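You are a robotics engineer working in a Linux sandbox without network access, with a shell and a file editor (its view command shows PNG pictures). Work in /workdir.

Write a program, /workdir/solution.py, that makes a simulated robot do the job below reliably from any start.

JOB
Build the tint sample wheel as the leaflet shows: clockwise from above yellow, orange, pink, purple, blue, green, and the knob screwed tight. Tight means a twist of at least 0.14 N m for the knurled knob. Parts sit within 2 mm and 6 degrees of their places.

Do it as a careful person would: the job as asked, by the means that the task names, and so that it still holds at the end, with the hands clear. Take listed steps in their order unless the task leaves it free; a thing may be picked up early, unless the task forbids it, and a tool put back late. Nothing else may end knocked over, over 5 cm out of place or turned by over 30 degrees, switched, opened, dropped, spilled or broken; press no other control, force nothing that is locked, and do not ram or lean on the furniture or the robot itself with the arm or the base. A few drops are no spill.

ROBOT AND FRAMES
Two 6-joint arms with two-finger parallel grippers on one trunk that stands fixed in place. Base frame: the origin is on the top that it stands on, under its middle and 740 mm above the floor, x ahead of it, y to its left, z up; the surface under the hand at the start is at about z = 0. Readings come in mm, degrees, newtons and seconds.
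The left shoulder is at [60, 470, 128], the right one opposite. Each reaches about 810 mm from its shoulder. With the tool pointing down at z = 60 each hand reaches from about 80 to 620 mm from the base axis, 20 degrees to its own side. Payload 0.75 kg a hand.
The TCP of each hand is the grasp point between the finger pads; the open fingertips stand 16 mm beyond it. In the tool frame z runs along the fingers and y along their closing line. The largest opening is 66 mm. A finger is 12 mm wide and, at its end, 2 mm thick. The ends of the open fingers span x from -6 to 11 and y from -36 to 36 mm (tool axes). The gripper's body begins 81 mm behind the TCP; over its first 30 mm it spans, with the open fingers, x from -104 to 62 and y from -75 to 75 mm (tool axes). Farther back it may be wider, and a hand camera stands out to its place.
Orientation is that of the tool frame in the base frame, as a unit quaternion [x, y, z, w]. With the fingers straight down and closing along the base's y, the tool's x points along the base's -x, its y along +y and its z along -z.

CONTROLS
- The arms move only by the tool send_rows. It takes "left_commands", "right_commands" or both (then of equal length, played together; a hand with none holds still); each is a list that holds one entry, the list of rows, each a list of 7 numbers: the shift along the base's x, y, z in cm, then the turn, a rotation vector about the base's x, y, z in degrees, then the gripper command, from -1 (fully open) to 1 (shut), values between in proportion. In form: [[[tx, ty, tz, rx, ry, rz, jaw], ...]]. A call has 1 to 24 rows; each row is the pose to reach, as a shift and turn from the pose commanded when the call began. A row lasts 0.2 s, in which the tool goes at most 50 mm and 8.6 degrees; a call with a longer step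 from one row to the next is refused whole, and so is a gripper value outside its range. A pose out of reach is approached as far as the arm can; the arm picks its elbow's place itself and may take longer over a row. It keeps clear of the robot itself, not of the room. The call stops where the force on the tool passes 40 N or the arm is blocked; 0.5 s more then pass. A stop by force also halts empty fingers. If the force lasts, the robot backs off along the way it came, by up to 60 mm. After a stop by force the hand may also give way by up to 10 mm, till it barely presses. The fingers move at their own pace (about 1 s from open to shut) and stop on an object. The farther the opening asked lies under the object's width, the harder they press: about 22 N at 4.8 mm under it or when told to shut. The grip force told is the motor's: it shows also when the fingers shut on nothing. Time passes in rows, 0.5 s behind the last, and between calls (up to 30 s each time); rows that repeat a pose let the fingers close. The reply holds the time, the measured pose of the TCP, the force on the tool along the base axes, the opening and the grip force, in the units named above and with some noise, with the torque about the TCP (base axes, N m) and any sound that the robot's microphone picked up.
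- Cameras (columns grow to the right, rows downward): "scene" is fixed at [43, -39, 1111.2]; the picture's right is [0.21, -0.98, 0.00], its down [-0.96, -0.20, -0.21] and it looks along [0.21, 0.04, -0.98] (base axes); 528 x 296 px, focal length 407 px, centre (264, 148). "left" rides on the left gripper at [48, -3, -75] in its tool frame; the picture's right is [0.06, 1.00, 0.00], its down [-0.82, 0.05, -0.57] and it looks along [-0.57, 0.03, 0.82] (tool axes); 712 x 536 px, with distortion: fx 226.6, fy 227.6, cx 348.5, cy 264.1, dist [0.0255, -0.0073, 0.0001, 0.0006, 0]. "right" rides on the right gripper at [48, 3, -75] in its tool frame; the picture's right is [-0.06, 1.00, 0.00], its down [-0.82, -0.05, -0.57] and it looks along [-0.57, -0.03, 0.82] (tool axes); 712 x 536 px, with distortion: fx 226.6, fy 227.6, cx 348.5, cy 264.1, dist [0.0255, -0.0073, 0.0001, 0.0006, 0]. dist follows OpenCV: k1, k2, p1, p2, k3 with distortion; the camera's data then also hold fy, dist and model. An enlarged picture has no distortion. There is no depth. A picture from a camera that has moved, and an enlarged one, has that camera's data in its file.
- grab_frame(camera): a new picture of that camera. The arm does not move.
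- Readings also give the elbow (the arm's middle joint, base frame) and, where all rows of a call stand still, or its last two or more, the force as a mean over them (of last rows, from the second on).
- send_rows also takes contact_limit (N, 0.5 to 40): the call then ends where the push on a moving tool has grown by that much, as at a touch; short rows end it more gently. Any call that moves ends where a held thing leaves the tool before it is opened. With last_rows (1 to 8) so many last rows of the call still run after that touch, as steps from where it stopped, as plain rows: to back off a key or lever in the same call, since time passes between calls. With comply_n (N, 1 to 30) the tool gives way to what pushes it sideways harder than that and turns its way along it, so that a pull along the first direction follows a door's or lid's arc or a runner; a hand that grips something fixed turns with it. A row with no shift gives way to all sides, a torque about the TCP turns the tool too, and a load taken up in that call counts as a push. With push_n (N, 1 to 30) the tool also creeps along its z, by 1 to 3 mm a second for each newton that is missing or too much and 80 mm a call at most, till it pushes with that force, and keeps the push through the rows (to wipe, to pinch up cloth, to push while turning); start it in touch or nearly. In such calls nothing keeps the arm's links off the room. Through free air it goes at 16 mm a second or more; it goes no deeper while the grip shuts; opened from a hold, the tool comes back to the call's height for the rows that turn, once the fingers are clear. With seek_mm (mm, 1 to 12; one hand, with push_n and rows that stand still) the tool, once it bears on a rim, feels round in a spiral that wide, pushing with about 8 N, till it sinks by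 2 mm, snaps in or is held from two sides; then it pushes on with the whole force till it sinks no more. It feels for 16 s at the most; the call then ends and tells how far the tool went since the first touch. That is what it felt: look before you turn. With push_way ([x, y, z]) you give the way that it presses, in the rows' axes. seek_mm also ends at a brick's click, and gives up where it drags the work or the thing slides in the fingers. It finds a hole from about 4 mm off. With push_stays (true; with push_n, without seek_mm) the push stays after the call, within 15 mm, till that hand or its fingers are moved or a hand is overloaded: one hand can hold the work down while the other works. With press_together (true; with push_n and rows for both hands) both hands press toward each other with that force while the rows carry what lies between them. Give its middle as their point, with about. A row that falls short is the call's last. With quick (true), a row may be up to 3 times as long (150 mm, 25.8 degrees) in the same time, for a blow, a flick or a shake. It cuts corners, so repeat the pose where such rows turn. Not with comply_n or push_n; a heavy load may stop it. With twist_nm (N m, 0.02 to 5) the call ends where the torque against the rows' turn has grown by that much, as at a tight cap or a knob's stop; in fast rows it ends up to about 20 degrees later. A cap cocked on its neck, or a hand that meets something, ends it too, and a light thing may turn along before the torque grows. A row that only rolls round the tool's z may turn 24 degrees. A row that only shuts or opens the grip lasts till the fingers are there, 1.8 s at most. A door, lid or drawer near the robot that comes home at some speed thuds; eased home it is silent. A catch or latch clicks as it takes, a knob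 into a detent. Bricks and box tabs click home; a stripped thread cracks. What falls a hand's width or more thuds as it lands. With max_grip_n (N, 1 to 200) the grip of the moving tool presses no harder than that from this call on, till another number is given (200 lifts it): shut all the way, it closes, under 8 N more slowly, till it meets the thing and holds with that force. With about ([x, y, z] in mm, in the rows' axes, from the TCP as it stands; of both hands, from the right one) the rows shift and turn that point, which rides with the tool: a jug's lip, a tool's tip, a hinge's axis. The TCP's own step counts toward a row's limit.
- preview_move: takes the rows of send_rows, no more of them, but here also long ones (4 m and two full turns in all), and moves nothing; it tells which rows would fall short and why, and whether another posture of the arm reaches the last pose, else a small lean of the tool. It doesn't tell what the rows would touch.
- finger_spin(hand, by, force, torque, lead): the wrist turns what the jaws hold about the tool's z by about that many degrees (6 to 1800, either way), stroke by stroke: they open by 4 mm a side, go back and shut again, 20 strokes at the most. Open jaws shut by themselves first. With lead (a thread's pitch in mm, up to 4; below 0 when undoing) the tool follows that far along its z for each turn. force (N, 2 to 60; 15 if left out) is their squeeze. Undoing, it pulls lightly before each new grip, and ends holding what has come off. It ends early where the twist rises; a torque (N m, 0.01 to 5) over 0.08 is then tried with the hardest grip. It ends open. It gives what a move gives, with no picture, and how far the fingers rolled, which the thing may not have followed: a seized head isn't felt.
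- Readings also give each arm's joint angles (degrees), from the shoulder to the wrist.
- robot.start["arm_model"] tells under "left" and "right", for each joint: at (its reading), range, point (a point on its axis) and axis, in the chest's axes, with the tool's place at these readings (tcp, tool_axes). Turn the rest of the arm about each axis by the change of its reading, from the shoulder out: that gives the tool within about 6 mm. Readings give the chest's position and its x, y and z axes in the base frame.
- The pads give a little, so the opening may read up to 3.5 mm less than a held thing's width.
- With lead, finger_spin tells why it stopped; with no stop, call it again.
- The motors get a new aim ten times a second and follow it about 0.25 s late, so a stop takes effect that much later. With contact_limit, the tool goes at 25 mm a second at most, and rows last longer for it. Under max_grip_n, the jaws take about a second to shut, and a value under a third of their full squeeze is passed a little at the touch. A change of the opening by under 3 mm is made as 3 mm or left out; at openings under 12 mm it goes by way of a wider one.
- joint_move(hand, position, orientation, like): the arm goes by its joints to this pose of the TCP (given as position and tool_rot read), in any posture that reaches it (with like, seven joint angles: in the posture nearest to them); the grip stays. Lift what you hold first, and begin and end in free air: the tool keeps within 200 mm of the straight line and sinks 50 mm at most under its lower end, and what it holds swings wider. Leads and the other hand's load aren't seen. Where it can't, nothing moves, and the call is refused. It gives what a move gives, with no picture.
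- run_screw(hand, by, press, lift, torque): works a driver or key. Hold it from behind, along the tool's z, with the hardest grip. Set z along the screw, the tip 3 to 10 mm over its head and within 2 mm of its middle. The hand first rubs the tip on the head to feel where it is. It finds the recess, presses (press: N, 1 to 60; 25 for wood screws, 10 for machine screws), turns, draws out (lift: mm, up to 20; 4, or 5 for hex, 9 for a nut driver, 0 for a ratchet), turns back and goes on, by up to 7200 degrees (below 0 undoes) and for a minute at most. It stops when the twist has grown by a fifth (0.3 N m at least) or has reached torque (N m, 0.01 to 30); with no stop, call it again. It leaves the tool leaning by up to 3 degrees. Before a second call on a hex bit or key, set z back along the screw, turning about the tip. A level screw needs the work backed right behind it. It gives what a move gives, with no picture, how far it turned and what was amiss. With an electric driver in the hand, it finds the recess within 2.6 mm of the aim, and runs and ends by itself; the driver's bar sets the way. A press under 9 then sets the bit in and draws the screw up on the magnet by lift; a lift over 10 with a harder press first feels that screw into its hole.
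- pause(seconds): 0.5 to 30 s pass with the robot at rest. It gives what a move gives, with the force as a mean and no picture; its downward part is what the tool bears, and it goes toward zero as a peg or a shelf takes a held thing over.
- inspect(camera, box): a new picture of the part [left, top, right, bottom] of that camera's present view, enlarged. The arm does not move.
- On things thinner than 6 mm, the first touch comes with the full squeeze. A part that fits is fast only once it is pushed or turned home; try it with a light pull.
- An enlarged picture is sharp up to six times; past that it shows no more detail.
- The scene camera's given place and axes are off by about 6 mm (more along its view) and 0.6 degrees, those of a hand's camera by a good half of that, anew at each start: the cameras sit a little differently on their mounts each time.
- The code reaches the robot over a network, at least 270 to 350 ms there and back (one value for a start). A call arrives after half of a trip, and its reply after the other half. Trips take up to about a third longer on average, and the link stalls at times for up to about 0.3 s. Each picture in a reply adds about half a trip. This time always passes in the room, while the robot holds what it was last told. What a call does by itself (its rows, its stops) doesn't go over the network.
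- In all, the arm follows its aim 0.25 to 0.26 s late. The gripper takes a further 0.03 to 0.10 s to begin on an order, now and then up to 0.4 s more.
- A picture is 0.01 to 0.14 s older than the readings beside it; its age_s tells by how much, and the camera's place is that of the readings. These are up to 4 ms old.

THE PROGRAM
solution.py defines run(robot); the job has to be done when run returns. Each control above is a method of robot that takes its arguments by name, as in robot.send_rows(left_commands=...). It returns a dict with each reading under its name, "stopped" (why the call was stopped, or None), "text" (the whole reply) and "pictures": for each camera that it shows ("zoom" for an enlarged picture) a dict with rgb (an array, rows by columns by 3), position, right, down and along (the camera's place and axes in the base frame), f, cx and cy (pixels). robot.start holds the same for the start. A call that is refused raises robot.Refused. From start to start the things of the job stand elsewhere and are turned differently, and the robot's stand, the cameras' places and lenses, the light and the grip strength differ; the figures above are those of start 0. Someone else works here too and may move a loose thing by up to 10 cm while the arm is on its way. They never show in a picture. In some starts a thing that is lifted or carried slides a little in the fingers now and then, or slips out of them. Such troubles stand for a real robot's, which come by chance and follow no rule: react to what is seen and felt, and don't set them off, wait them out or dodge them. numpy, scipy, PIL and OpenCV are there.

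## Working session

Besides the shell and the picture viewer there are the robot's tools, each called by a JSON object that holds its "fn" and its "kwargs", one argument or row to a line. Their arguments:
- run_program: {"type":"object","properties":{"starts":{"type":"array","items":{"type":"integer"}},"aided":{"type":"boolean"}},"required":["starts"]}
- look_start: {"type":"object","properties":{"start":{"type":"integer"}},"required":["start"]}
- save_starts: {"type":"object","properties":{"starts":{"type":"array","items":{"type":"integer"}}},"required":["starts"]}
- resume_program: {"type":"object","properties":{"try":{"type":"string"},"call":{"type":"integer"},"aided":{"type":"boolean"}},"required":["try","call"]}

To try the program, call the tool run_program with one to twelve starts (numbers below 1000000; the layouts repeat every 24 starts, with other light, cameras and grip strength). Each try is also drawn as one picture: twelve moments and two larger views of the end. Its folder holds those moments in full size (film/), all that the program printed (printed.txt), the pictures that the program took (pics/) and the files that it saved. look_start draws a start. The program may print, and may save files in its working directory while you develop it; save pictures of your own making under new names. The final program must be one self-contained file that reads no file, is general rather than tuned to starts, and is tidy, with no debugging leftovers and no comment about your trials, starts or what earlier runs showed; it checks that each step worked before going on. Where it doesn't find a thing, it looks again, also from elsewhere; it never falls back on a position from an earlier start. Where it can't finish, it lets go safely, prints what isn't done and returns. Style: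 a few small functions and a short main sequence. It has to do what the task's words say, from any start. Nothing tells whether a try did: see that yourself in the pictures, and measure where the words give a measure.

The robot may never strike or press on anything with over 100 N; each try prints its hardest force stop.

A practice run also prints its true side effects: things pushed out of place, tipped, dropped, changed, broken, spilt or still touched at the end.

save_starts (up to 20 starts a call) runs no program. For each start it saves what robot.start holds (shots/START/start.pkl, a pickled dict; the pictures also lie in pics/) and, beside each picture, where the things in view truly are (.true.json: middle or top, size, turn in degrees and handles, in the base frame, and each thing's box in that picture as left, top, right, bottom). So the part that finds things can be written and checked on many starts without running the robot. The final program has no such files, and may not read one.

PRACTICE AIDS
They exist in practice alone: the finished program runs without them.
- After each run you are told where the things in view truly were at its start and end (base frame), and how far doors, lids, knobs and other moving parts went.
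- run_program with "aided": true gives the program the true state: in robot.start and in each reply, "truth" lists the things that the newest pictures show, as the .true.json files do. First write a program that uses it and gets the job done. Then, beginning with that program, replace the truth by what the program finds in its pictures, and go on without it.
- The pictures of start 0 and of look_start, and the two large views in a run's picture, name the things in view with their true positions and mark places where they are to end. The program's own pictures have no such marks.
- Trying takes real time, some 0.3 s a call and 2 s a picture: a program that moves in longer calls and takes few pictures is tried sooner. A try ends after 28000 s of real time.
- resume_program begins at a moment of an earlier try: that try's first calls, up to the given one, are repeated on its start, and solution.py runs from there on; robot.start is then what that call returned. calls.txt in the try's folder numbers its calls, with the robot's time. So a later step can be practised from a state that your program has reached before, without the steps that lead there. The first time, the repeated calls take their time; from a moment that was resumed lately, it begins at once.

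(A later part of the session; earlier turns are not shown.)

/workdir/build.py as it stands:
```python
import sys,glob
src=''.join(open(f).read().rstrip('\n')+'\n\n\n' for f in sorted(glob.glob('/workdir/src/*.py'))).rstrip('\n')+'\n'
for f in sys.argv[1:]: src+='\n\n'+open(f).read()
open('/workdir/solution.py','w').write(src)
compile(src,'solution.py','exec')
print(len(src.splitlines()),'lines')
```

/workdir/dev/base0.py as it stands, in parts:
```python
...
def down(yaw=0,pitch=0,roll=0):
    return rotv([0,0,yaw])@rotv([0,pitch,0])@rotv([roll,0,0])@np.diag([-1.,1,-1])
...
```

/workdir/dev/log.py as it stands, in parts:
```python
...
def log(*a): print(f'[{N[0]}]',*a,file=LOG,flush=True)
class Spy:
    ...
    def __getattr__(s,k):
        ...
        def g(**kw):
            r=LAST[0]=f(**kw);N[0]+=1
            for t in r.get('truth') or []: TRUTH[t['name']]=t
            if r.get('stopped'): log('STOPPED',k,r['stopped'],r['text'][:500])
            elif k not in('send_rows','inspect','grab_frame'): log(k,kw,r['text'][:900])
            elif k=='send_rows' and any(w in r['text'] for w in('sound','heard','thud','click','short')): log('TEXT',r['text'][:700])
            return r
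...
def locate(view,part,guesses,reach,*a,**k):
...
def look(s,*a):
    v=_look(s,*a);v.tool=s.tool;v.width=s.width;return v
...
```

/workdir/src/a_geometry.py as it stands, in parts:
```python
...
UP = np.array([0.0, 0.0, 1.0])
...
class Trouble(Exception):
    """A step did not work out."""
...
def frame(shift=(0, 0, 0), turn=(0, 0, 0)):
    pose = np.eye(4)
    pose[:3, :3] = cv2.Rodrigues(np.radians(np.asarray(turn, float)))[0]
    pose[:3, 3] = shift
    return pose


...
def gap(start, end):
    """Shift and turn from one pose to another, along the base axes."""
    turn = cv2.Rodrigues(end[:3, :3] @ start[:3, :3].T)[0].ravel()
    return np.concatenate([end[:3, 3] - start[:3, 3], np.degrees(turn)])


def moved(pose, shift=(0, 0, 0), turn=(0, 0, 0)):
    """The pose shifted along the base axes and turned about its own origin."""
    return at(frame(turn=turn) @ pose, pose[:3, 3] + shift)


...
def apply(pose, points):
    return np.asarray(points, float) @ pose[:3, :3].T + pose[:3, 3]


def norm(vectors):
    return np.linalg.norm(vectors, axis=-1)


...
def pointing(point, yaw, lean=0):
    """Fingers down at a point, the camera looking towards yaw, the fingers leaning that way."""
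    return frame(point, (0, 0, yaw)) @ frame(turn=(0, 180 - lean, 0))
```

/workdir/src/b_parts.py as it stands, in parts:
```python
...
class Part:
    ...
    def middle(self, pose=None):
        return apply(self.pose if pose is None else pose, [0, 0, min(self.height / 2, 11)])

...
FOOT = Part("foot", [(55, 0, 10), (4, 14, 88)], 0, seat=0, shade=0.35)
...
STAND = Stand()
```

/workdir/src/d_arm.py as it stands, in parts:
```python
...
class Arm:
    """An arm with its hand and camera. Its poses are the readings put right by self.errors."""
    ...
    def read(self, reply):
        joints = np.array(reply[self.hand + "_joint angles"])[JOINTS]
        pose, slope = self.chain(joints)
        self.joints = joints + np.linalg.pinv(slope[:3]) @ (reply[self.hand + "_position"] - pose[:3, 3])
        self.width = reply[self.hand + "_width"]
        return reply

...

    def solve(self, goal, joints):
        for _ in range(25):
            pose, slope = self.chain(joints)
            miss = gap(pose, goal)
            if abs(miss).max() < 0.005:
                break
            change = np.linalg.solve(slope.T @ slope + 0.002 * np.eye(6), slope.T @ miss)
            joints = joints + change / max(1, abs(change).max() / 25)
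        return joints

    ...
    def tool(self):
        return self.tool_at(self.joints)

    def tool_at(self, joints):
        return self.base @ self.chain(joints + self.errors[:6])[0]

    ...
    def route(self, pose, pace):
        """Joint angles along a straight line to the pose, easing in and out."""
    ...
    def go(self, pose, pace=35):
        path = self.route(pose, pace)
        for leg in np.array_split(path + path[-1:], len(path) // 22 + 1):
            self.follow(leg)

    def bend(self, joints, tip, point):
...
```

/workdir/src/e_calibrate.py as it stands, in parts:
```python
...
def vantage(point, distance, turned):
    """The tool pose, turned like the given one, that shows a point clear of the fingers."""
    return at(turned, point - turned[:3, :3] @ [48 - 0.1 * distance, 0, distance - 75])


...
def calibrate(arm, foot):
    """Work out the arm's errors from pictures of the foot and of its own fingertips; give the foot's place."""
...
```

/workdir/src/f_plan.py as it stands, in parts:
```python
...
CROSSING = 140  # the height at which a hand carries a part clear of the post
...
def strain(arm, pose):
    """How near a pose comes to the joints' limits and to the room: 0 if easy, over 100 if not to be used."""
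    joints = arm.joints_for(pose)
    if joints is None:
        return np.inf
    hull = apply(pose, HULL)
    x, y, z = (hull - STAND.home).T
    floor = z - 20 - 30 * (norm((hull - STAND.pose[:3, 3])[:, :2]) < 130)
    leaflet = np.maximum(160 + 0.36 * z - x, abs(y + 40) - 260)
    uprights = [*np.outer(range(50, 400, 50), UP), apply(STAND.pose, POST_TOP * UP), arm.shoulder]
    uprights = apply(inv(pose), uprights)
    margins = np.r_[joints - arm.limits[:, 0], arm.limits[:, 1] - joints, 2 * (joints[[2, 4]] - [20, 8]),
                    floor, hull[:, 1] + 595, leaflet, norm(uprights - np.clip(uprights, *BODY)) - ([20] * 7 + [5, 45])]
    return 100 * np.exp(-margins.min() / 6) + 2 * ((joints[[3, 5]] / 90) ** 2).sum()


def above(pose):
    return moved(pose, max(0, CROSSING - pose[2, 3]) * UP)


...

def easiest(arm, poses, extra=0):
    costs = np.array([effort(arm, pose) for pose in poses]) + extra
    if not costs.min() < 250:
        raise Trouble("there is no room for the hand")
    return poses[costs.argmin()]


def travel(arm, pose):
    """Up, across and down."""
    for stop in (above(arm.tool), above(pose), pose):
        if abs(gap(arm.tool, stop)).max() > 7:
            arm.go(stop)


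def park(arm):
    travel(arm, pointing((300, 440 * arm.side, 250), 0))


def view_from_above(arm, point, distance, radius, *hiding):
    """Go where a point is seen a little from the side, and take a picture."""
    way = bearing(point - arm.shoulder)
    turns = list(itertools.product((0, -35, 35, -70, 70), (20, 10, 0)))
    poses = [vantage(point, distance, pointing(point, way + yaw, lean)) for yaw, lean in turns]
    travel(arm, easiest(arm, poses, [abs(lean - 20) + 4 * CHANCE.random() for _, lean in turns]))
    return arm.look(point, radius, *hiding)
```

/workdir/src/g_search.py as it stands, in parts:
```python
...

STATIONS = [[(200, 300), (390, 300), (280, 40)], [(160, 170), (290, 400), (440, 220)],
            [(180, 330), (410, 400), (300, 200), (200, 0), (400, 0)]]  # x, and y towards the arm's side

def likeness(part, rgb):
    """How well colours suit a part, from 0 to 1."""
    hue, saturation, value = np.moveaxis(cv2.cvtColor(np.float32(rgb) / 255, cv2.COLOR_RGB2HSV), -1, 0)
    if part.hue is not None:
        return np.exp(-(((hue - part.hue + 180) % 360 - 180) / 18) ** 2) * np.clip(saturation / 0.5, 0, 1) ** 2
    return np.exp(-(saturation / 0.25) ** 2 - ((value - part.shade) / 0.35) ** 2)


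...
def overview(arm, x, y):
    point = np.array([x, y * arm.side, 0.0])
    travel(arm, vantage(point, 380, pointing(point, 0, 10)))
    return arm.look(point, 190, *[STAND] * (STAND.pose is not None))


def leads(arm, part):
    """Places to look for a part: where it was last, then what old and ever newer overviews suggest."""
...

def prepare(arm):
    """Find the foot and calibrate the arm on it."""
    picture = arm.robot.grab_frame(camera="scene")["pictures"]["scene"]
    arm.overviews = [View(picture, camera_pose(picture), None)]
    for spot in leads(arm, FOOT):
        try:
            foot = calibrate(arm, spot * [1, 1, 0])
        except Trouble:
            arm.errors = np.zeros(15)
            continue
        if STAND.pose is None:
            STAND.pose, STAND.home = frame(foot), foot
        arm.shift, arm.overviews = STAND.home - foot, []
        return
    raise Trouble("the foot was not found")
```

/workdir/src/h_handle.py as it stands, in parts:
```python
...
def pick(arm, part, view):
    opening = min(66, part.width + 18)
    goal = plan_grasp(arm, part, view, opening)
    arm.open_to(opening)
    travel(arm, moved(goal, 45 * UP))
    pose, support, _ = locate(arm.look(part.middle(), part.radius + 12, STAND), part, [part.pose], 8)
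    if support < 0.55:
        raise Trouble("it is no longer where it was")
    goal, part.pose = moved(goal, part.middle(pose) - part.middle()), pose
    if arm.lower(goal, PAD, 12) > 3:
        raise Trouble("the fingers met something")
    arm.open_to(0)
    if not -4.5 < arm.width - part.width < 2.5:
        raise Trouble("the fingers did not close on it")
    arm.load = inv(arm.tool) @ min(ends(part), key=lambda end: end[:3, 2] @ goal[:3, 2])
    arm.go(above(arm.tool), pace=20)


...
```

```bash
cd /workdir && python3 - <<'E'
p='src/d_arm.py';s=open(p).read()
s=s.replace('''    def solve(self, goal, joints):''','''    def elbow_room(self, joints):
        """How much farther the elbow may swing outwards, where a wall may stand."""
        first, second = (frame(turn=turn) for turn in self.axes[:2] * (joints - self.zero)[:2, None])
        return 75 - self.side * apply(first @ second, self.pivots[2] - self.shoulder)[1]

    def solve(self, goal, joints):''')
s=s.replace('''        path = self.route(pose, pace)
''','''        path = self.route(pose, pace)
        if min(map(self.elbow_room, path)) < min(0, self.elbow_room(self.joints) - 2):
            raise Trouble("there is no room for the elbow")
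''')
open(p,'w').write(s)

p='src/f_plan.py';s=open(p).read()
s=s.replace("floor, hull[:, 1] + 595, leaflet, norm","floor, 595 - abs(hull[:, 1]), arm.elbow_room(joints) - 8, leaflet,\n                    norm")
a=s.index('def above(');b=s.index('def easiest')
s=s[:a]+'''def outward(arm, pose):
    """The shift away from the shoulder that lets the hand rise without the elbow swinging back."""
    offset = (apply(pose, [0, 0, -200]) - arm.shoulder) * [1, 1, 0]
    return offset * max(0, 270 / norm(offset) - 1)


def above(arm, pose):
    """The pose lifted clear of what lies around it."""
    return moved(pose, max(0, (75 if outward(arm, pose).any() else CROSSING) - pose[2, 3]) * UP)


def effort(arm, pose):
    return strain(arm, pose) + strain(arm, above(arm, pose))


'''+s[b:]
a=s.index('def travel(');b=s.index('def park')
s=s[:a]+'''def travel(arm, pose):
    """Up, out, across, in and down."""
    start, end = (moved(each, outward(arm, each) + max(0, CROSSING - each[2, 3]) * UP) for each in (arm.tool, pose))
    for stop in (above(arm, arm.tool), start, end, above(arm, pose), pose):
        if abs(gap(arm.tool, stop)).max() > 8:
            arm.go(stop)


'''+s[b:]
s=s.replace("pointing((300, 440 * arm.side, 250), 0)","pointing((335, 440 * arm.side, 250), 0)")
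s=s.replace("itertools.product((0, -35, 35, -70, 70), (20, 10, 0))","itertools.product(range(-140, 141, 35), (20, 10, 0))")
open(p,'w').write(s)

p='src/g_search.py';s=open(p).read()
a=s.index('STATIONS =');b=s.index('def likeness')
s=s[:a]+'''STATIONS = [[(300, 420), (290, 240), (270, 70)],
            [(380, 470), (350, 310), (230, 170), (330, 120)]]  # x, and y towards the arm's own side


'''+s[b:]
s=s.replace("vantage(point, 380, pointing(point, 0, 10))","vantage(point, 350, pointing(point, -90 * arm.side))").replace("arm.look(point, 190,","arm.look(point, 180,")
a=s.index('def prepare')
s=s[:a]+'''def prepare(arm):
    """Find the foot and calibrate the arm on it."""
    for spot in leads(arm, FOOT):
        try:
            foot = calibrate(arm, spot * [1, 1, 0])
        except Trouble:
            arm.errors = np.zeros(15)
            continue
        if STAND.pose is None:
            FOOT.pose, STAND.pose, STAND.home = frame(foot), frame(foot), foot
        arm.shift = STAND.home - foot
        for view in arm.overviews:
            view.pose = arm.tool_at(view.joints) @ arm.eye
        return
    raise Trouble("the foot was not found")
'''
open(p,'w').write(s)
p='src/h_handle.py';s=open(p).read()
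s=s.replace("above(arm.tool)","above(arm, arm.tool)").replace("arm.go(moved(above(arm, arm.tool), 10 * UP), pace=20)","arm.go(above(arm, arm.tool), pace=20)").replace("moved(goal, 45 * UP)","moved(goal, 40 * UP)")
open(p,'w').write(s)
p='dev/log.py';s=open(p).read()
s=s.replace("r['text'][:500])","r['text'][:150].replace('\\n',' '),r['right_elbow'],r['right_position'],r['left_position'])")
open(p,'w').write(s)
E
cat > dev/close.py <<'E'
_o2=Arm.open_to;PART=[None]
_pick=pick
def pick(arm,part,view):
    PART[0]=part;return _pick(arm,part,view)
def open_to(s,w):
    p=PART[0]
    if w==0:
        TAG.append('preclose');z=s.tool[2,3];locate(s.look(p.middle(),p.radius+8),p,[p.pose],4);TAG.pop()
    _o2(s,w)
    if w==0:
        TAG.append('closed');log('   sank',s.tool[2,3]-z);locate(s.look(p.middle(),p.radius+8),p,[p.pose],4);TAG.pop()
Arm.open_to=open_to
E
python3 build.py dev/log.py dev/close.py; grep -h "adjust 9 1" runs/016*/log.txt | cut -c1-170
```

```text
1058 lines
[21]    adjust 9 1 [-0.   -0.01 -0.08  0.67 -0.8  -4.8  -4.07 -1.03  7.   -0.27  0.35 -0.66  0.29  0.13  0.24] (array([360.33, -42.76,   0.  ]), np.float64(0.187059232335
[43]    adjust 9 1 [-0.   -0.22  0.17  2.75  0.21 -1.35 -1.26 -1.07  5.2   0.1   0.13  0.02 -1.13 -0.01  0.09] (array([350.11, -51.43,   0.  ]), np.float64(0.107122683445
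[21]    adjust 9 1 [ 0.    0.9   0.13  0.99 -1.12  2.2  -1.52  1.13 -3.27 -0.41  0.38  0.58 -0.96  0.78 -0.38] (array([308.91, -42.08,   0.  ]), np.float64(0.172236542106
[43]    adjust 9 1 [ 0.   -0.21 -0.69 -2.09  0.7   2.94  3.27 -5.05 -3.53 -0.06 -0.06 -0.19 -3.41  0.44  0.3 ] (array([316.64, -40.87,   0.  ]), np.float64(0.117080467596
[22]    adjust 9 1 [-0.   -0.35 -0.17  0.09 -3.48 -3.07 -2.77 -1.45 -0.15  0.15 -0.21  0.17  0.66 -0.07  0.56] (array([323.02, -43.34,   0.  ]), np.float64(0.153792583158
[44]    adjust 9 1 [ 0.   -0.12 -0.24  2.17  0.22 -1.08  2.06 -0.83 -3.99 -0.17 -0.02  0.13 -1.99  0.02  0.35] (array([302.64, -48.76,   0.  ]), np.float64(0.134557311416
[21]    adjust 9 1 [-0.   -0.9   0.09 -3.81  2.   -0.57  0.19  0.74  1.49  0.29 -0.05 -0.53 -3.2  -0.45  0.51] (array([311.16, -54.27,   0.  ]), np.float64(0.157894726347
[43]    adjust 9 1 [-0.   -1.11  0.69  1.69 -0.67 -3.61 -4.25  1.02  7.67  0.14 -0.12  0.08 -1.94  0.41  0.42] (array([303.84, -47.52,   0.  ]), np.float64(0.113606943603
```

{"fn": "run_program", "kwargs": {
  "starts": [0,1,3]
}}

```text
start 0: the program ran to its end; ended at 1130 s after 622 calls; force stops 0; side effects: none; picture: runs/017_start0/film.png
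truly, at the start (base frame, mm): spacer sleeve middle [212.0, 130.0, 11.0], turned -64.0 degrees; lens wheel middle [389.0, 275.0, 27.0], turned -87.0 degrees; yellow sample lens middle [319.0, -337.0, 21.0], turned 28.0 degrees; orange sample lens middle [247.0, -226.0, 21.0], turned -56.0 degrees; pink sample lens middle [339.0, -403.0, 21.0], turned -90.0 degrees; purple sample lens middle [215.0, -446.0, 11.0], turned 19.0 degrees; blue sample lens middle [339.0, -247.0, 21.0], turned -90.0 degrees; green sample lens middle [202.0, -327.0, 9.0], turned 89.0 degrees; keeper disc middle [429.0, -257.0, 20.0], turned -90.0 degrees; nylon washer middle [429.0, -350.0, 22.0], turned -90.0 degrees; knurled knob middle [460.0, -393.0, 20.0], turned -22.0 degrees; right tint wheel parts board middle [359.0, -325.0, 12.0], turned -90.0 degrees; left tint wheel parts board middle [372.0, 256.0, 12.0], turned -87.0 degrees
truly, at the end (base frame, mm): lens wheel middle [336.0, -71.0, 45.0], turned -72.0 degrees; yellow sample lens middle [396.0, -51.0, 45.0], turned 44.0 degrees; orange sample lens middle [383.0, -114.0, 45.0], turned -68.0 degrees; pink sample lens middle [322.0, -133.0, 45.0], turned -114.0 degrees; purple sample lens middle [275.0, -90.0, 45.0], turned 70.0 degrees; blue sample lens middle [289.0, -26.0, 48.0], turned 179.0 degrees; green sample lens middle [349.0, -9.0, 45.0], turned 22.0 degrees; keeper disc middle [336.0, -71.0, 62.0], turned -34.0 degrees; nylon washer middle [336.0, -71.0, 72.0], turned -98.0 degrees; knurled knob middle [336.0, -71.0, 89.0], turned -86.0 degrees; wheel foot middle [336.0, -71.0, 45.0], turned -85.0 degrees; right tint wheel parts board middle [358.0, -327.0, 12.0], turned -90.0 degrees; left tint wheel parts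 board middle [368.0, 257.0, 12.0], turned -87.0 degrees; tint wheel leaflet middle [617.0, -124.0, 133.0], turned -88.0 degrees
t: 915.6
left_position: [325.5, 442.2, 253.4]
left_tool_rot: [-0.015, 1.0, 0.022, 0.01]
left_force: [0.1, -1.0, 0.8]
left_mean force: [0.05, 0.08, -0.01]
left_moment: [0.0, -0.03, -0.01]
left_width: 40.0
left_grasp_force: 0.2
left_joint angles: [7.9, -17.8, 0.0, 103.8, -2.6, 93.3, 9.4]
left_elbow: [24.8, 474.9, 431.9]
right_position: [359.5, -49.7, 86.1]
right_tool_rot: [0.462, 0.887, -0.006, 0.016]
right_force: [-0.3, -0.3, 0.0]
right_mean force: [-0.63, -0.43, -0.36]
right_moment: [0.04, -0.1, -0.09]
right_width: 42.1
right_grasp_force: 0.1
right_joint angles: [55.2, 35.4, 0.0, 64.6, -1.9, 8
knurled knob: a move was cut short (stopped in row 4 (right hand): the held thing left the tool; the commanded pose is now the measured one)
knurled knob: a move was cut short (stopped in row 4 (right hand): the held thing left the tool; the commanded pose is now the measured one)
knurled knob: a move was cut short (stopped in row 4 (right hand): the held thing left the tool; the commanded pose is now the measured one)
knurled knob: a move was cut short (stopped in row 4 (right hand): the held thing left the tool; the commanded pose is now the measured one)
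knurled knob: a move was cut short (stopped in row 4 (right hand): the held thing left the tool; the commanded pose is now the measured one)
knurled knob: a move was cut short (stopped in row 5 (right hand): the held thing left the tool; the commanded pose is now the measured one)
knurled knob: a move was cut short (stopped in row 4 (right hand): the held thing left the tool; the commanded pose is now the measured one)
Stopped: the knurled knob could not be fitted. Not fitted: knurled knob.
calls 622 cpu 105

start 1: the program ran to its end; ended at 1625 s after 512 calls; force stops 0; side effects: tint knob is still touched; picture: runs/017_start1/film.png
truly, at the start (base frame, mm): spacer sleeve middle [163.0, 205.0, 11.0], turned 86.0 degrees; lens wheel middle [365.0, 323.0, 21.0], turned -59.0 degrees; yellow sample lens middle [317.0, -347.0, 21.0], turned 63.0 degrees; orange sample lens middle [125.0, -313.0, 9.0], turned -149.0 degrees; pink sample lens middle [278.0, -459.0, 17.0], turned -16.0 degrees; purple sample lens middle [214.0, -374.0, 21.0], turned 132.0 degrees; blue sample lens middle [267.0, -227.0, 21.0], turned 11.0 degrees; green sample lens middle [170.0, -240.0, 15.0], turned 109.0 degrees; keeper disc middle [372.0, -194.0, 19.0], turned -180.0 degrees; nylon washer middle [379.0, -350.0, 22.0], turned -90.0 degrees; knurled knob middle [430.0, -431.0, 20.0], turned -138.0 degrees; right tint wheel parts board middle [309.0, -325.0, 12.0], turned -90.0 degrees; left tint wheel parts board middle [328.0, 210.0, 12.0], turned -95.0 degrees; wheel foot middle [309.0, -45.0, 45.0], turned -90.0 degrees
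truly, at the end (base frame, mm): lens wheel middle [304.0, -64.0, 85.0], turned -13.0 degrees; yellow sample lens middle [364.0, -45.0, 73.0], turned 90.0 degrees; orange sample lens middle [351.0, -108.0, 79.0], turned -113.0 degrees; pink sample lens middle [291.0, -127.0, 90.0], turned 177.0 degrees; purple sample lens middle [244.0, -83.0, 96.0], turned -157.0 degrees; blue sample lens middle [257.0, -21.0, 91.0], turned 44.0 degrees; green sample lens middle [317.0, -2.0, 79.0], turned 22.0 degrees; keeper disc middle [307.0, -63.0, 101.0], turned 146.0 degrees; nylon washer middle [309.0, -62.0, 112.0], turned -120.0 degrees; knurled knob middle [312.0, -62.0, 128.0], turned 152.0 degrees; wheel foot middle [304.0, -64.0, 85.0], turned -33.0 degrees; tint wheel leaflet middle [579.0, -45.0, 133.0], turned -90.0 degrees; right tint wheel parts board middle [309.0, -325.0, 12.0], turned -90.0 degrees; left tint wheel parts board middle [328.0, 210.0, 12.0], turned -95.0 degrees
.4, 
t: 1446.5
left_position: [340.4, 436.4, 249.4]
left_tool_rot: [0.026, 0.999, -0.022, 0.002]
left_force: [0.2, -0.4, 0.5]
left_mean force: [-0.01, -0.09, 0.05]
left_moment: [-0.01, 0.0, 0.01]
left_width: 39.4
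left_grasp_force: 0.2
left_joint angles: [5.1, -14.7, 0.0, 101.7, 2.5, 92.6, 2.2]
left_elbow: [42.1, 472.1, 433.0]
right_position: [311.3, -54.4, 73.7]
right_tool_rot: [0.848, 0.53, 0.02, -0.007]
right_force: [-1.0, -0.4, 1.5]
right_mean force: [-1.66, -0.44, 2.24]
right_moment: [-0.07, 0.09, 0.07]
right_width: 66.0
right_grasp_force: 0.0
right_joint angles: [59.0, 27.7, 0.0, 80.4, -0.4, 6
t: 1517.3
left_position: [340.4, 436.4, 249.4]
left_tool_rot: [0.026, 0.999, -0.022, 0.002]
left_force: [-0.5, -0.7, -0.2]
left_mean force: [-0.08, 0.0, 0.04]
left_moment: [0.0, -0.01, 0.0]
left_width: 39.4
left_grasp_force: 0.1
left_joint angles: [5.1, -14.7, 0.0, 101.7, 2.5, 92.6, 2.2]
left_elbow: [42.1, 472.1, 433.0]
right_position: [311.8, -51.9, 74.0]
right_tool_rot: [0.85, 0.527, 0.013, -0.009]
right_force: [-0.4, -0.5, 2.5]
right_mean force: [-1.65, 0.1, 3.42]
right_moment: [-0.02, 0.0, 0.09]
right_width: 66.0
right_grasp_force: 0.0
right_joint angles: [58.8, 28.5, 0.0, 78.9, 0.2, 70.8,
t: 1579.1
left_position: [340.4, 436.4, 249.4]
left_tool_rot: [0.026, 0.999, -0.022, 0.002]
left_force: [0.3, -0.3, 0.0]
left_mean force: [0.03, -0.05, 0.1]
left_moment: [0.04, 0.04, 0.01]
left_width: 39.4
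left_grasp_force: 0.0
left_joint angles: [5.1, -14.7, 0.0, 101.7, 2.5, 92.6, 2.2]
left_elbow: [42.1, 472.1, 433.0]
right_position: [309.9, -49.6, 74.4]
right_tool_rot: [0.851, 0.525, 0.001, -0.012]
right_force: [-0.1, 2.1, 3.7]
right_mean force: [-1.89, 1.43, 4.11]
right_moment: [-0.06, 0.05, 0.06]
right_width: 65.6
right_grasp_force: 0.0
right_joint angles: [58.8, 29.4, 0.0, 77.3, 1.2, 72.6
t: 1613.8
left_position: [340.4, 436.4, 249.4]
left_tool_rot: [0.026, 0.999, -0.022, 0.002]
left_force: [-0.2, 0.4, 0.1]
left_moment: [0.05, 0.01, -0.01]
left_width: 39.4
left_grasp_force: 0.0
left_joint angles: [5.1, -14.7, 0.0, 101.7, 2.5, 92.6, 2.2]
left_elbow: [42.1, 472.1, 433.0]
right_position: [309.5, -51.0, 75.9]
right_tool_rot: [0.85, 0.526, -0.005, -0.007]
right_force: [-1.5, -0.4, -0.4]
right_moment: [0.01, -0.09, 0.08]
right_width: 24.4
right_grasp_force: 14.8
right_joint angles: [58.8, 29.6, 0.0, 76.6, 1.0, 73.9, 175.1]
right_elbow: [163.9, -299.2, 358.9]
chest position: [0.0, 0.1
Stopped: row 1 steps farther than a row can; nothing moved. Not fitted: .
calls 511 cpu 88

start 3: the program ran to its end; ended at 1556 s after 740 calls; force stops 1, the hardest at 40 N; side effects: tint knob is still touched; picture: runs/017_start3/film.png
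truly, at the start (base frame, mm): spacer sleeve middle [125.0, 107.0, 11.0], turned 23.0 degrees; lens wheel middle [312.0, 198.0, 27.0], turned -103.0 degrees; yellow sample lens middle [280.0, -339.0, 21.0], turned -36.0 degrees; orange sample lens middle [201.0, -433.0, 21.0], turned 158.0 degrees; pink sample lens middle [289.0, -403.0, 21.0], turned -90.0 degrees; purple sample lens middle [187.0, -341.0, 21.0], turned -44.0 degrees; blue sample lens middle [266.0, -192.0, 17.0], turned 29.0 degrees; green sample lens middle [128.0, -264.0, 9.0], turned 139.0 degrees; keeper disc middle [401.0, -209.0, 20.0], turned -33.0 degrees; nylon washer middle [379.0, -350.0, 22.0], turned -90.0 degrees; knurled knob middle [383.0, -465.0, 14.0], turned -2.0 degrees; right tint wheel parts board middle [309.0, -325.0, 12.0], turned -90.0 degrees; left tint wheel parts board middle [290.0, 185.0, 12.0], turned -103.0 degrees; red tape gun middle [223.0, 829.0, 29.0], turned 10.0 degrees
truly, at the end (base frame, mm): lens wheel middle [294.0, -51.0, 56.0], turned -88.0 degrees; yellow sample lens middle [358.0, -50.0, 53.0], turned -17.0 degrees; orange sample lens middle [327.0, -106.0, 56.0], turned -169.0 degrees; pink sample lens middle [264.0, -108.0, 58.0], turned -42.0 degrees; purple sample lens middle [230.0, -53.0, 58.0], turned 26.0 degrees; blue sample lens middle [260.0, 3.0, 55.0], turned 18.0 degrees; green sample lens middle [324.0, 5.0, 53.0], turned 138.0 degrees; keeper disc middle [295.0, -51.0, 73.0], turned -46.0 degrees; nylon washer middle [295.0, -51.0, 83.0], turned -11.0 degrees; knurled knob middle [296.0, -50.0, 100.0], turned -42.0 degrees; wheel foot middle [294.0, -51.0, 56.0], turned -67.0 degrees; left tint wheel parts board middle [289.0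, 186.0, 12.0], turned -103.0 degrees; tint wheel leaflet middle [581.0, -49.0, 133.0], turned -90.0 degrees; right tint wheel parts board middle [308.0, -326.0, 12.0], turned -90.0 degrees
ft_width: 40.0
left_grasp_force: 0.0
left_joint angles: [5.1, -16.5, 0.0, 102.5, -1.9, 94.2, 9.2]
left_elbow: [31.9, 473.1, 433.0]
right_position: [303.6, -39.7, 100.7]
right_tool_rot: [0.855, 0.518, -0.024, -0.035]
right_force: [-2.3, -2.6, 0.5]
right_mean force: [-2.03, -2.81, -0.07]
right_moment: [0.05, -0.12, 0.06]
right_width: 65.9
right_grasp_force: 0.1
right_joint angles: [58.5, 30.1, 0.0, 71.1, 4.
t: 1405.8
left_position: [330.1, 452.5, 254.1]
left_tool_rot: [-0.037, 0.999, 0.017, 0.001]
left_force: [-0.2, -0.3, -0.2]
left_mean force: [0.01, -0.05, -0.01]
left_moment: [0.01, -0.01, 0.01]
left_width: 40.0
left_grasp_force: 0.0
left_joint angles: [5.1, -16.5, 0.0, 102.5, -1.9, 94.2, 9.2]
left_elbow: [31.9, 473.1, 433.0]
right_position: [304.1, -39.0, 93.5]
right_tool_rot: [0.811, 0.583, -0.026, -0.035]
right_force: [-1.2, -4.2, 0.2]
right_mean force: [-2.2, -4.43, -0.23]
right_moment: [0.06, 0.02, 0.07]
right_width: 65.9
right_grasp_force: 0.0
right_joint angles: [58.5, 31.0, 0.0, 70.9, 4
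t: 1478.0
left_position: [330.1, 452.5, 254.1]
left_tool_rot: [-0.037, 0.999, 0.017, 0.001]
left_force: [1.5, -0.4, 1.1]
left_mean force: [0.23, -0.05, -0.08]
left_moment: [0.0, -0.02, -0.01]
left_width: 40.0
left_grasp_force: 0.1
left_joint angles: [5.1, -16.5, 0.0, 102.5, -1.9, 94.2, 9.2]
left_elbow: [31.9, 473.1, 433.0]
right_position: [305.4, -38.2, 89.8]
right_tool_rot: [0.856, 0.514, -0.03, -0.036]
right_force: [1.1, 2.5, 2.5]
right_mean force: [0.44, 0.48, 1.23]
right_moment: [-0.03, 0.07, 0.1]
right_width: 65.9
right_grasp_force: 0.1
right_joint angles: [58.3, 31.5, 0.0, 70.9, 5.4, 78.
t: 1506.5
left_position: [330.1, 452.5, 254.1]
left_tool_rot: [-0.037, 0.999, 0.017, 0.001]
left_force: [-0.2, -0.5, -0.1]
left_moment: [-0.02, 0.01, 0.0]
left_width: 40.0
left_grasp_force: 0.0
left_joint angles: [5.1, -16.5, 0.0, 102.5, -1.9, 94.2, 9.2]
left_elbow: [31.9, 473.1, 433.0]
right_position: [304.4, -38.5, 89.2]
right_tool_rot: [0.729, 0.683, -0.028, -0.046]
right_force: [3.9, 5.9, 1.0]
right_moment: [-0.05, 0.17, 0.09]
right_width: 24.5
right_grasp_force: 13.8
right_joint angles: [58.1, 31.7, 0.0, 70.7, 6.1, 79.4, 150.6]
right_elbow: [170.0, -293.0, 352.0]
chest position: [0.1, -0.
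knurled knob: the stand is no longer where it was
Stopped: a move was cut short (stopped in row 5 (right hand): the force on the tool passed its limit at 40 N (the readings are from after the stop); the commanded pose is now the measured one). Not fitted: knurled knob.
calls 740 cpu 100
```

```bash
cd /workdir && ls && wc -l src/*.py dev/*.py && cat src/a_geometry.py src/b_parts.py src/c_view.py
```

```text
build.py
dev
mont.py
pics
runs
shots
solution.py
src
start0
   79 src/a_geometry.py
  107 src/b_parts.py
  127 src/c_view.py
  186 src/d_arm.py
   49 src/e_calibrate.py
   65 src/f_plan.py
  124 src/g_search.py
  196 src/h_handle.py
   15 src/i_main.py
   53 dev/base0.py
   12 dev/close.py
   12 dev/data.py
    9 dev/e1.py
   36 dev/e2.py
   20 dev/e3.py
   33 dev/e4.py
   58 dev/e5.py
   31 dev/e6.py
   27 dev/fit0.py
   82 dev/log.py
   13 dev/vis_test.py
   48 dev/wheelposes.py
 1382 total
import itertools

import cv2
import numpy as np
from numpy.linalg import inv
from scipy.optimize import least_squares
from scipy.spatial.transform import Rotation

UP = np.array([0.0, 0.0, 1.0])
CHANCE = np.random.default_rng(0)  # varies the choices, so that a second attempt differs from the first


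class Trouble(Exception):
    """A step did not work out."""


# ---------------------------------------------------------------- geometry
# A pose is a 4 x 4 matrix; lengths are in mm and angles in degrees.

def frame(shift=(0, 0, 0), turn=(0, 0, 0)):
    pose = np.eye(4)
    pose[:3, :3] = cv2.Rodrigues(np.radians(np.asarray(turn, float)))[0]
    pose[:3, 3] = shift
    return pose


def from_axes(origin, axes):
    return frame(origin, Rotation.from_matrix(np.transpose(axes)).as_rotvec(degrees=True))


def gap(start, end):
    """Shift and turn from one pose to another, along the base axes."""
    turn = cv2.Rodrigues(end[:3, :3] @ start[:3, :3].T)[0].ravel()
    return np.concatenate([end[:3, 3] - start[:3, 3], np.degrees(turn)])


def moved(pose, shift=(0, 0, 0), turn=(0, 0, 0)):
    """The pose shifted along the base axes and turned about its own origin."""
    return at(frame(turn=turn) @ pose, pose[:3, 3] + shift)


def at(pose, point):
    pose = pose.copy()
    pose[:3, 3] = point
    return pose


def apply(pose, points):
    return np.asarray(points, float) @ pose[:3, :3].T + pose[:3, 3]


def norm(vectors):
    return np.linalg.norm(vectors, axis=-1)


def angle(a, b):
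    return np.degrees(np.arctan2(norm(np.cross(a, b)), np.dot(a, b)))


def swing(a, b):
    """The shortest turn that takes direction a to direction b."""
    axis = np.cross(a, b)
    return axis / max(norm(axis), 1e-9) * angle(a, b)


def compass(degrees):
    rad = np.radians(degrees)
    return np.stack([np.cos(rad), np.sin(rad), 0 * rad], -1)


def bearing(vector):
    return np.degrees(np.arctan2(vector[1], vector[0]))


def pointing(point, yaw, lean=0):
    """Fingers down at a point, the camera looking towards yaw, the fingers leaning that way."""
    return frame(point, (0, 0, yaw)) @ frame(turn=(0, 180 - lean, 0))


# ---------------------------------------------------------------- the parts

class Part:
    """A round part: a stack of cylinders (radius, from, to) along z, its underside at z = 0.

    It is gripped by its top cylinder, the fingertips reaching down to z = floor. On the stand its
    underside is at the height seat. pose is where it was last seen.
    """

    def __init__(self, name, tiers, bore, floor=None, seat=None, shade=None, hue=None, holes=()):
        self.name, self.tiers, self.floor, self.seat = name, tiers, floor, seat
        self.shade, self.hue, self.holes = shade, hue, holes
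        self.radius = max(tier[0] for tier in tiers)
        self.width, self.height = 2 * tiers[-1][0], tiers[-1][2]
        self.rims = [(0, 0, z, r) for r, *ends in tiers for z in ends] + list(holes)
        self.rims += [(0, 0, z, bore) for z in (tiers[0][1], self.height) if bore]
        self.pose = None

    def middle(self, pose=None):
        return apply(self.pose if pose is None else pose, [0, 0, min(self.height / 2, 11)])

    def lowest(self, pose):
        """The height of its lowest point."""
        return min(apply(pose, rim[:3])[2] - rim[3] * norm(pose[:2, 2]) for rim in self.rims)

    def covers(self, eye, points):
        """Which points the part hides from the eye; all in the part's frame."""
        ray = eye - points
        rise = np.where(abs(ray[:, 2]) < 1e-6, 1e-6, ray[:, 2])
        nearest = -(points[:, :2] * ray[:, :2]).sum(1) / ((ray[:, :2] ** 2).sum(1) + 1e-9)
        hidden = np.zeros(len(points), bool)
        for radius, low, high in self.tiers:
            ends = (np.array([[low + 0.03], [high - 0.03]]) - points[:, 2]) / rise
            enter, leave = np.maximum(ends.min(0), 0), np.minimum(ends.max(0), 1)
            closest = points + ray * np.clip(nearest, enter, leave)[:, None]
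            hidden |= (enter < leave) & (norm(closest[:, :2]) < radius - 0.03)
        return hidden

    def outline(self, eye):
        """Points on the edges seen from the eye, and the edges' directions there."""
        points, ways = [], []
        for *centre, radius in self.rims:
            around = np.linspace(0, 360, int(12 + 2.5 * radius), endpoint=False)
            points.append(centre + radius * compass(around))
            ways.append(compass(around + 90))
        for radius, low, high in self.tiers:
            if norm(eye[:2]) > 2 * radius:
                spread = np.degrees(np.arccos(radius / norm(eye[:2])))
                heights = np.arange(low + 2, high - 1, 2.5 * norm(eye) / norm(eye[:2]))
                for side in (-spread, spread):
                    points.append(radius * compass(bearing(eye) + side) + heights[:, None] * UP)
                    ways.append(np.tile(UP, (len(heights), 1)))
        points, ways = np.vstack(points), np.vstack(ways)
        seen = ~self.covers(eye, points)
        return points[seen], ways[seen]


class Stand:
    """The foot together with the parts that sit on it, turned as the wheel is."""

    def __init__(self):
        self.places, self.pose, self.home = {FOOT: np.zeros(3)}, None, None

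    @property
    def holes(self):
        return WHEEL in self.places

    def covers(self, eye, points, but=None):
        hidden = np.zeros(len(points), bool)
        for part, place in self.places.items():
            if part is not but:
                hidden |= part.covers(eye - place, points - place)
        return hidden

    def outline(self, eye):
        found = []
        for part, place in self.places.items():
            points, ways = part.outline(eye - place)
            seen = ~self.covers(eye, points + place, but=part)
            found.append((points[seen] + place, ways[seen]))
        return map(np.vstack, zip(*found))


class Fingertips:
    """The edges at the ends of the open fingers, in the tool's frame."""
    holes = ()
    EDGES = np.array([[(-2, 33.2, 15.5), (8, 33.2, 15.5)], [(-2, 33.2, 15.5), (-4.2, 33.2, 8)],
                      [(7.9, 34.7, 15.8), (11, 38.3, 3)]])

    def outline(self, eye):
        starts, ends = np.vstack([self.EDGES, self.EDGES * [1, -1, 1]]).swapaxes(0, 1)
        return np.linspace(starts, ends, 12)[1:-1].reshape(-1, 3), np.tile(ends - starts, (10, 1))


POST_TOP = 90
HOLES = 64 * compass(np.arange(0, -360, -60))  # clockwise from above
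FOOT = Part("foot", [(55, 0, 10), (4, 14, 88)], 0, seat=0, shade=0.35)
SLEEVE = Part("spacer sleeve", [(11.9, 0, 22)], 5.4, floor=7, seat=14, shade=0.3)
WHEEL = Part("lens wheel", [(91.9, 0.9, 5), (14.9, 5, 17.7)], 4.3, floor=7, seat=36, shade=1.0,
             holes=[(x, y, 5, 18.9) for x, y, _ in HOLES])
LENSES = [Part(colour + " lens", [(17.6, 0, 5), (21.25, 5, 17)], 15.3, floor=7.5, seat=36, hue=hue)
          for colour, hue in dict(yellow=46, orange=20, pink=349, purple=272, blue=218, green=125).items()]
KEEPER = Part("keeper disc", [(47.75, 0.2, 3.1), (13, 3.1, 15.9)], 4.4, floor=5.5, seat=54, shade=0.35)
WASHER = Part("nylon washer", [(10.95, 0.2, 4.9)], 5.25, floor=0.8, seat=70, shade=1.0)
KNOB = Part("knurled knob", [(8.5, 0, 5), (13.75, 5, 15)], 4.3, floor=4, seat=75, shade=0.6)
PARTS = [FOOT, SLEEVE, WHEEL, *LENSES, KEEPER, WASHER, KNOB]
STAND = Stand()


# ---------------------------------------------------------------- pictures

class View:
    """An enlarged hand-camera picture, with the camera's place in the room."""

    def __init__(self, picture, pose, screen, hiding=()):
        self.rgb, self.pose, self.screen, self.hiding = picture["rgb"], pose, screen, hiding
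        self.focal = picture["f"]
        self.centre = np.array([picture["cx"], picture["cy"]]) - 0.5
        self.size = np.array(self.rgb.shape[1::-1])
        self.tone = cv2.GaussianBlur(np.sqrt(self.rgb.astype(np.float32) * 255 + 2000), (0, 0), 1.0)

    def pixels(self, points):
        local = apply(inv(self.pose), points)
        return self.focal * local[..., :2] / np.maximum(local[..., 2:], 1) + self.centre

    def scale(self, point):
        """Pixels to the millimetre at a point."""
        return self.focal / norm(point - self.pose[:3, 3])

    def shows(self, points):
        pixels = self.pixels(points)
        seen = ((pixels > 3) & (pixels < self.size - 4)).all(-1)
        for thing in self.hiding:
            eye, local = (apply(inv(thing.pose), each) for each in (self.pose[:3, 3], points.reshape(-1, 3)))
            seen &= ~thing.covers(eye, local).reshape(seen.shape)
        return seen & ~self.screen(points) if self.screen else seen

    def outline(self, part, pose):
        """The part's visible edge points (its own frame) and their normals in the picture."""
        points, ways = part.outline(apply(inv(pose), self.pose[:3, 3]))
        seen = self.shows(apply(pose, points))
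        points, ways = points[seen], ways[seen]
        along = self.pixels(apply(pose, points + 0.01 * ways)) - self.pixels(apply(pose, points))
        return points, along[:, ::-1] * [1, -1] / (norm(along)[:, None] + 1e-12)

    def edges(self, pixels, normals, reach):
        """The best edge within reach of each pixel along its normal, and that edge's strength."""
        steps = np.arange(-np.ceil(reach) - 2, np.ceil(reach) + 2.1, 0.5)
        tones = sample(self.tone, pixels[:, None] + normals[:, None] * steps[:, None])
        slope = norm(tones[:, 2:] - tones[:, :-2])
        before, here, after = slope[:, :-2], slope[:, 1:-1], slope[:, 2:]
        merit = here ** 0.7 * ((here >= before) & (here > after)) * np.exp(-(steps[2:-2] / reach) ** 2)
        rows, best = np.arange(len(pixels)), merit.argmax(1)
        a, b, c = before[rows, best], here[rows, best], after[rows, best]
        offset = steps[2:-2][best] + np.clip(0.25 * (a - c) / np.minimum(a - 2 * b + c, -1e-6), -0.5, 0.5)
        return pixels + normals * offset[:, None], b * (merit[rows, best] > 0)


def sample(image, pixels):
    pixels = pixels.astype(np.float32)
    return cv2.remap(image, pixels[..., 0], pixels[..., 1], cv2.INTER_LINEAR, borderMode=cv2.BORDER_REPLICATE)


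def edge_field(view, shrink):
    """How near each pixel of the shrunken picture is to an edge, in one layer for each of eight directions."""
    dx, dy = (cv2.Sobel(view.tone, cv2.CV_32F, *way) / 8 for way in ((1, 0), (0, 1)))
    doubled = np.dstack([(dx * dx - dy * dy).sum(2), (2 * dx * dy).sum(2)])
    doubled /= (dx * dx + dy * dy).sum(2)[..., None] + 16
    layers = [cv2.resize(np.maximum(doubled @ way, 0) ** 2, None, fx=shrink, fy=shrink, interpolation=cv2.INTER_AREA)
              for way in np.float32(compass(np.arange(0, 360, 45))[:, :2])]
    return np.sqrt(cv2.GaussianBlur(np.dstack(layers), (0, 0), 0.8))


def sweep(view, part, guesses, reach):
    """Slide each guessed pose sideways within reach; give the best matches, best first."""
    step = max(1.0, reach / 16)
    shrink = min(1.0, 1.2 / step / view.scale(guesses[0][:3, 3]))
    field = np.pad(edge_field(view, shrink), ((1, 1), (1, 1), (0, 0)))
    grid = np.mgrid[-reach:reach + 0.1:step, -reach:reach + 0.1:step, 0:1].reshape(3, -1).T
    matches = []
    for guess in guesses:
        points, normals = (each[::2] for each in view.outline(part, guess))
        if len(points) > 10:
            pixels = (view.pixels(apply(guess, points) + grid[:, None]) + 0.5) * shrink + 1
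            column, row = np.clip(pixels, 0, np.array(field.shape[1::-1]) - 1).astype(int).T
            layer = np.rint(bearing(normals.T) / 22.5).astype(int) % 8
            score = field[row, column, layer[:, None]].sum(0) / len(points) ** 0.5
            matches.append((score.max(), moved(guess, grid[score.argmax()])))
    return [pose for _, pose in sorted(matches, key=lambda match: -match[0])]


def refine(view, part, pose, firm=0.05):
    """Fit the part's edges to the picture. Gives the pose, the share of edges found and those edges.

    firm tells how strongly the pose's freedoms (three shifts, three turns) keep to the first guess.
    """
    guess, scale = pose, view.scale(pose[:3, 3])
    firm = np.ones(6) * firm + [0, 0, 0, 0, 0, 0 if part.holes else 1000]
    for reach in (3.0, 2.5, 1.8, 1.2, 0.8, 0.5, 0.4):
        reach = max(2.0, reach * scale)
        points, normals = view.outline(part, pose)
        if len(points) < 20:
            return pose, 0.0, None
        found, strength = view.edges(view.pixels(apply(pose, points)), normals, reach)
        weight = strength ** 2 / (strength ** 2 + 25)
        for _ in range(3):
            nudged = [pose] + [pose @ frame(*step.reshape(2, 3)) for step in 0.01 * np.eye(6)]
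            misses = np.array([((view.pixels(apply(p, points)) - found) * normals).sum(1) for p in nudged])
            trust = weight / np.sqrt(1 + (3 * misses[0] / reach) ** 2)
            system = np.vstack([(misses[1:] - misses[0]).T * 100 * trust[:, None], np.diag(firm)])
            strayed = gap(np.eye(4), inv(guess) @ pose)
            change = np.linalg.lstsq(system, -np.r_[misses[0] * trust, firm * strayed], rcond=None)[0]
            pose = pose @ frame(change[:3], change[3:])
    good = (abs(misses[0]) < max(0.9, 0.27 * scale)) & (strength > 2.5)
    return pose, good.mean(), (points[good], normals[good], found[good])


def locate(view, part, guesses, reach, test=lambda pose: True, firm=0.05):
    """The best fit of the part near any of the guessed poses, of those that pass the test."""
    fits = [refine(view, part, pose, firm) for pose in sweep(view, part, guesses, reach)[:7]]
    fits = [fit for fit in fits if fit[2] and test(fit[0])]
    return max(fits, key=lambda fit: fit[1] * len(fit[2][0]) ** 0.5, default=(None, 0.0, None))


def clutter_map(view, part=None):
    """Marks the pixels near sharp edges, other than those of the part."""
    dx, dy = (cv2.Sobel(view.tone, cv2.CV_32F, *way) / 8 for way in ((1, 0), (0, 1)))
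    marks = np.float32(np.hypot(norm(dx), norm(dy)) > 4)
    if part:
        points = apply(part.pose, view.outline(part, part.pose)[0])
        hull = cv2.convexHull(np.int32(view.pixels(points)))
        cv2.fillConvexPoly(marks, hull, 0)
        cv2.polylines(marks, [hull], True, 0, int(4 * view.scale(part.middle())))
    return cv2.dilate(marks, np.ones((9, 9)))
```

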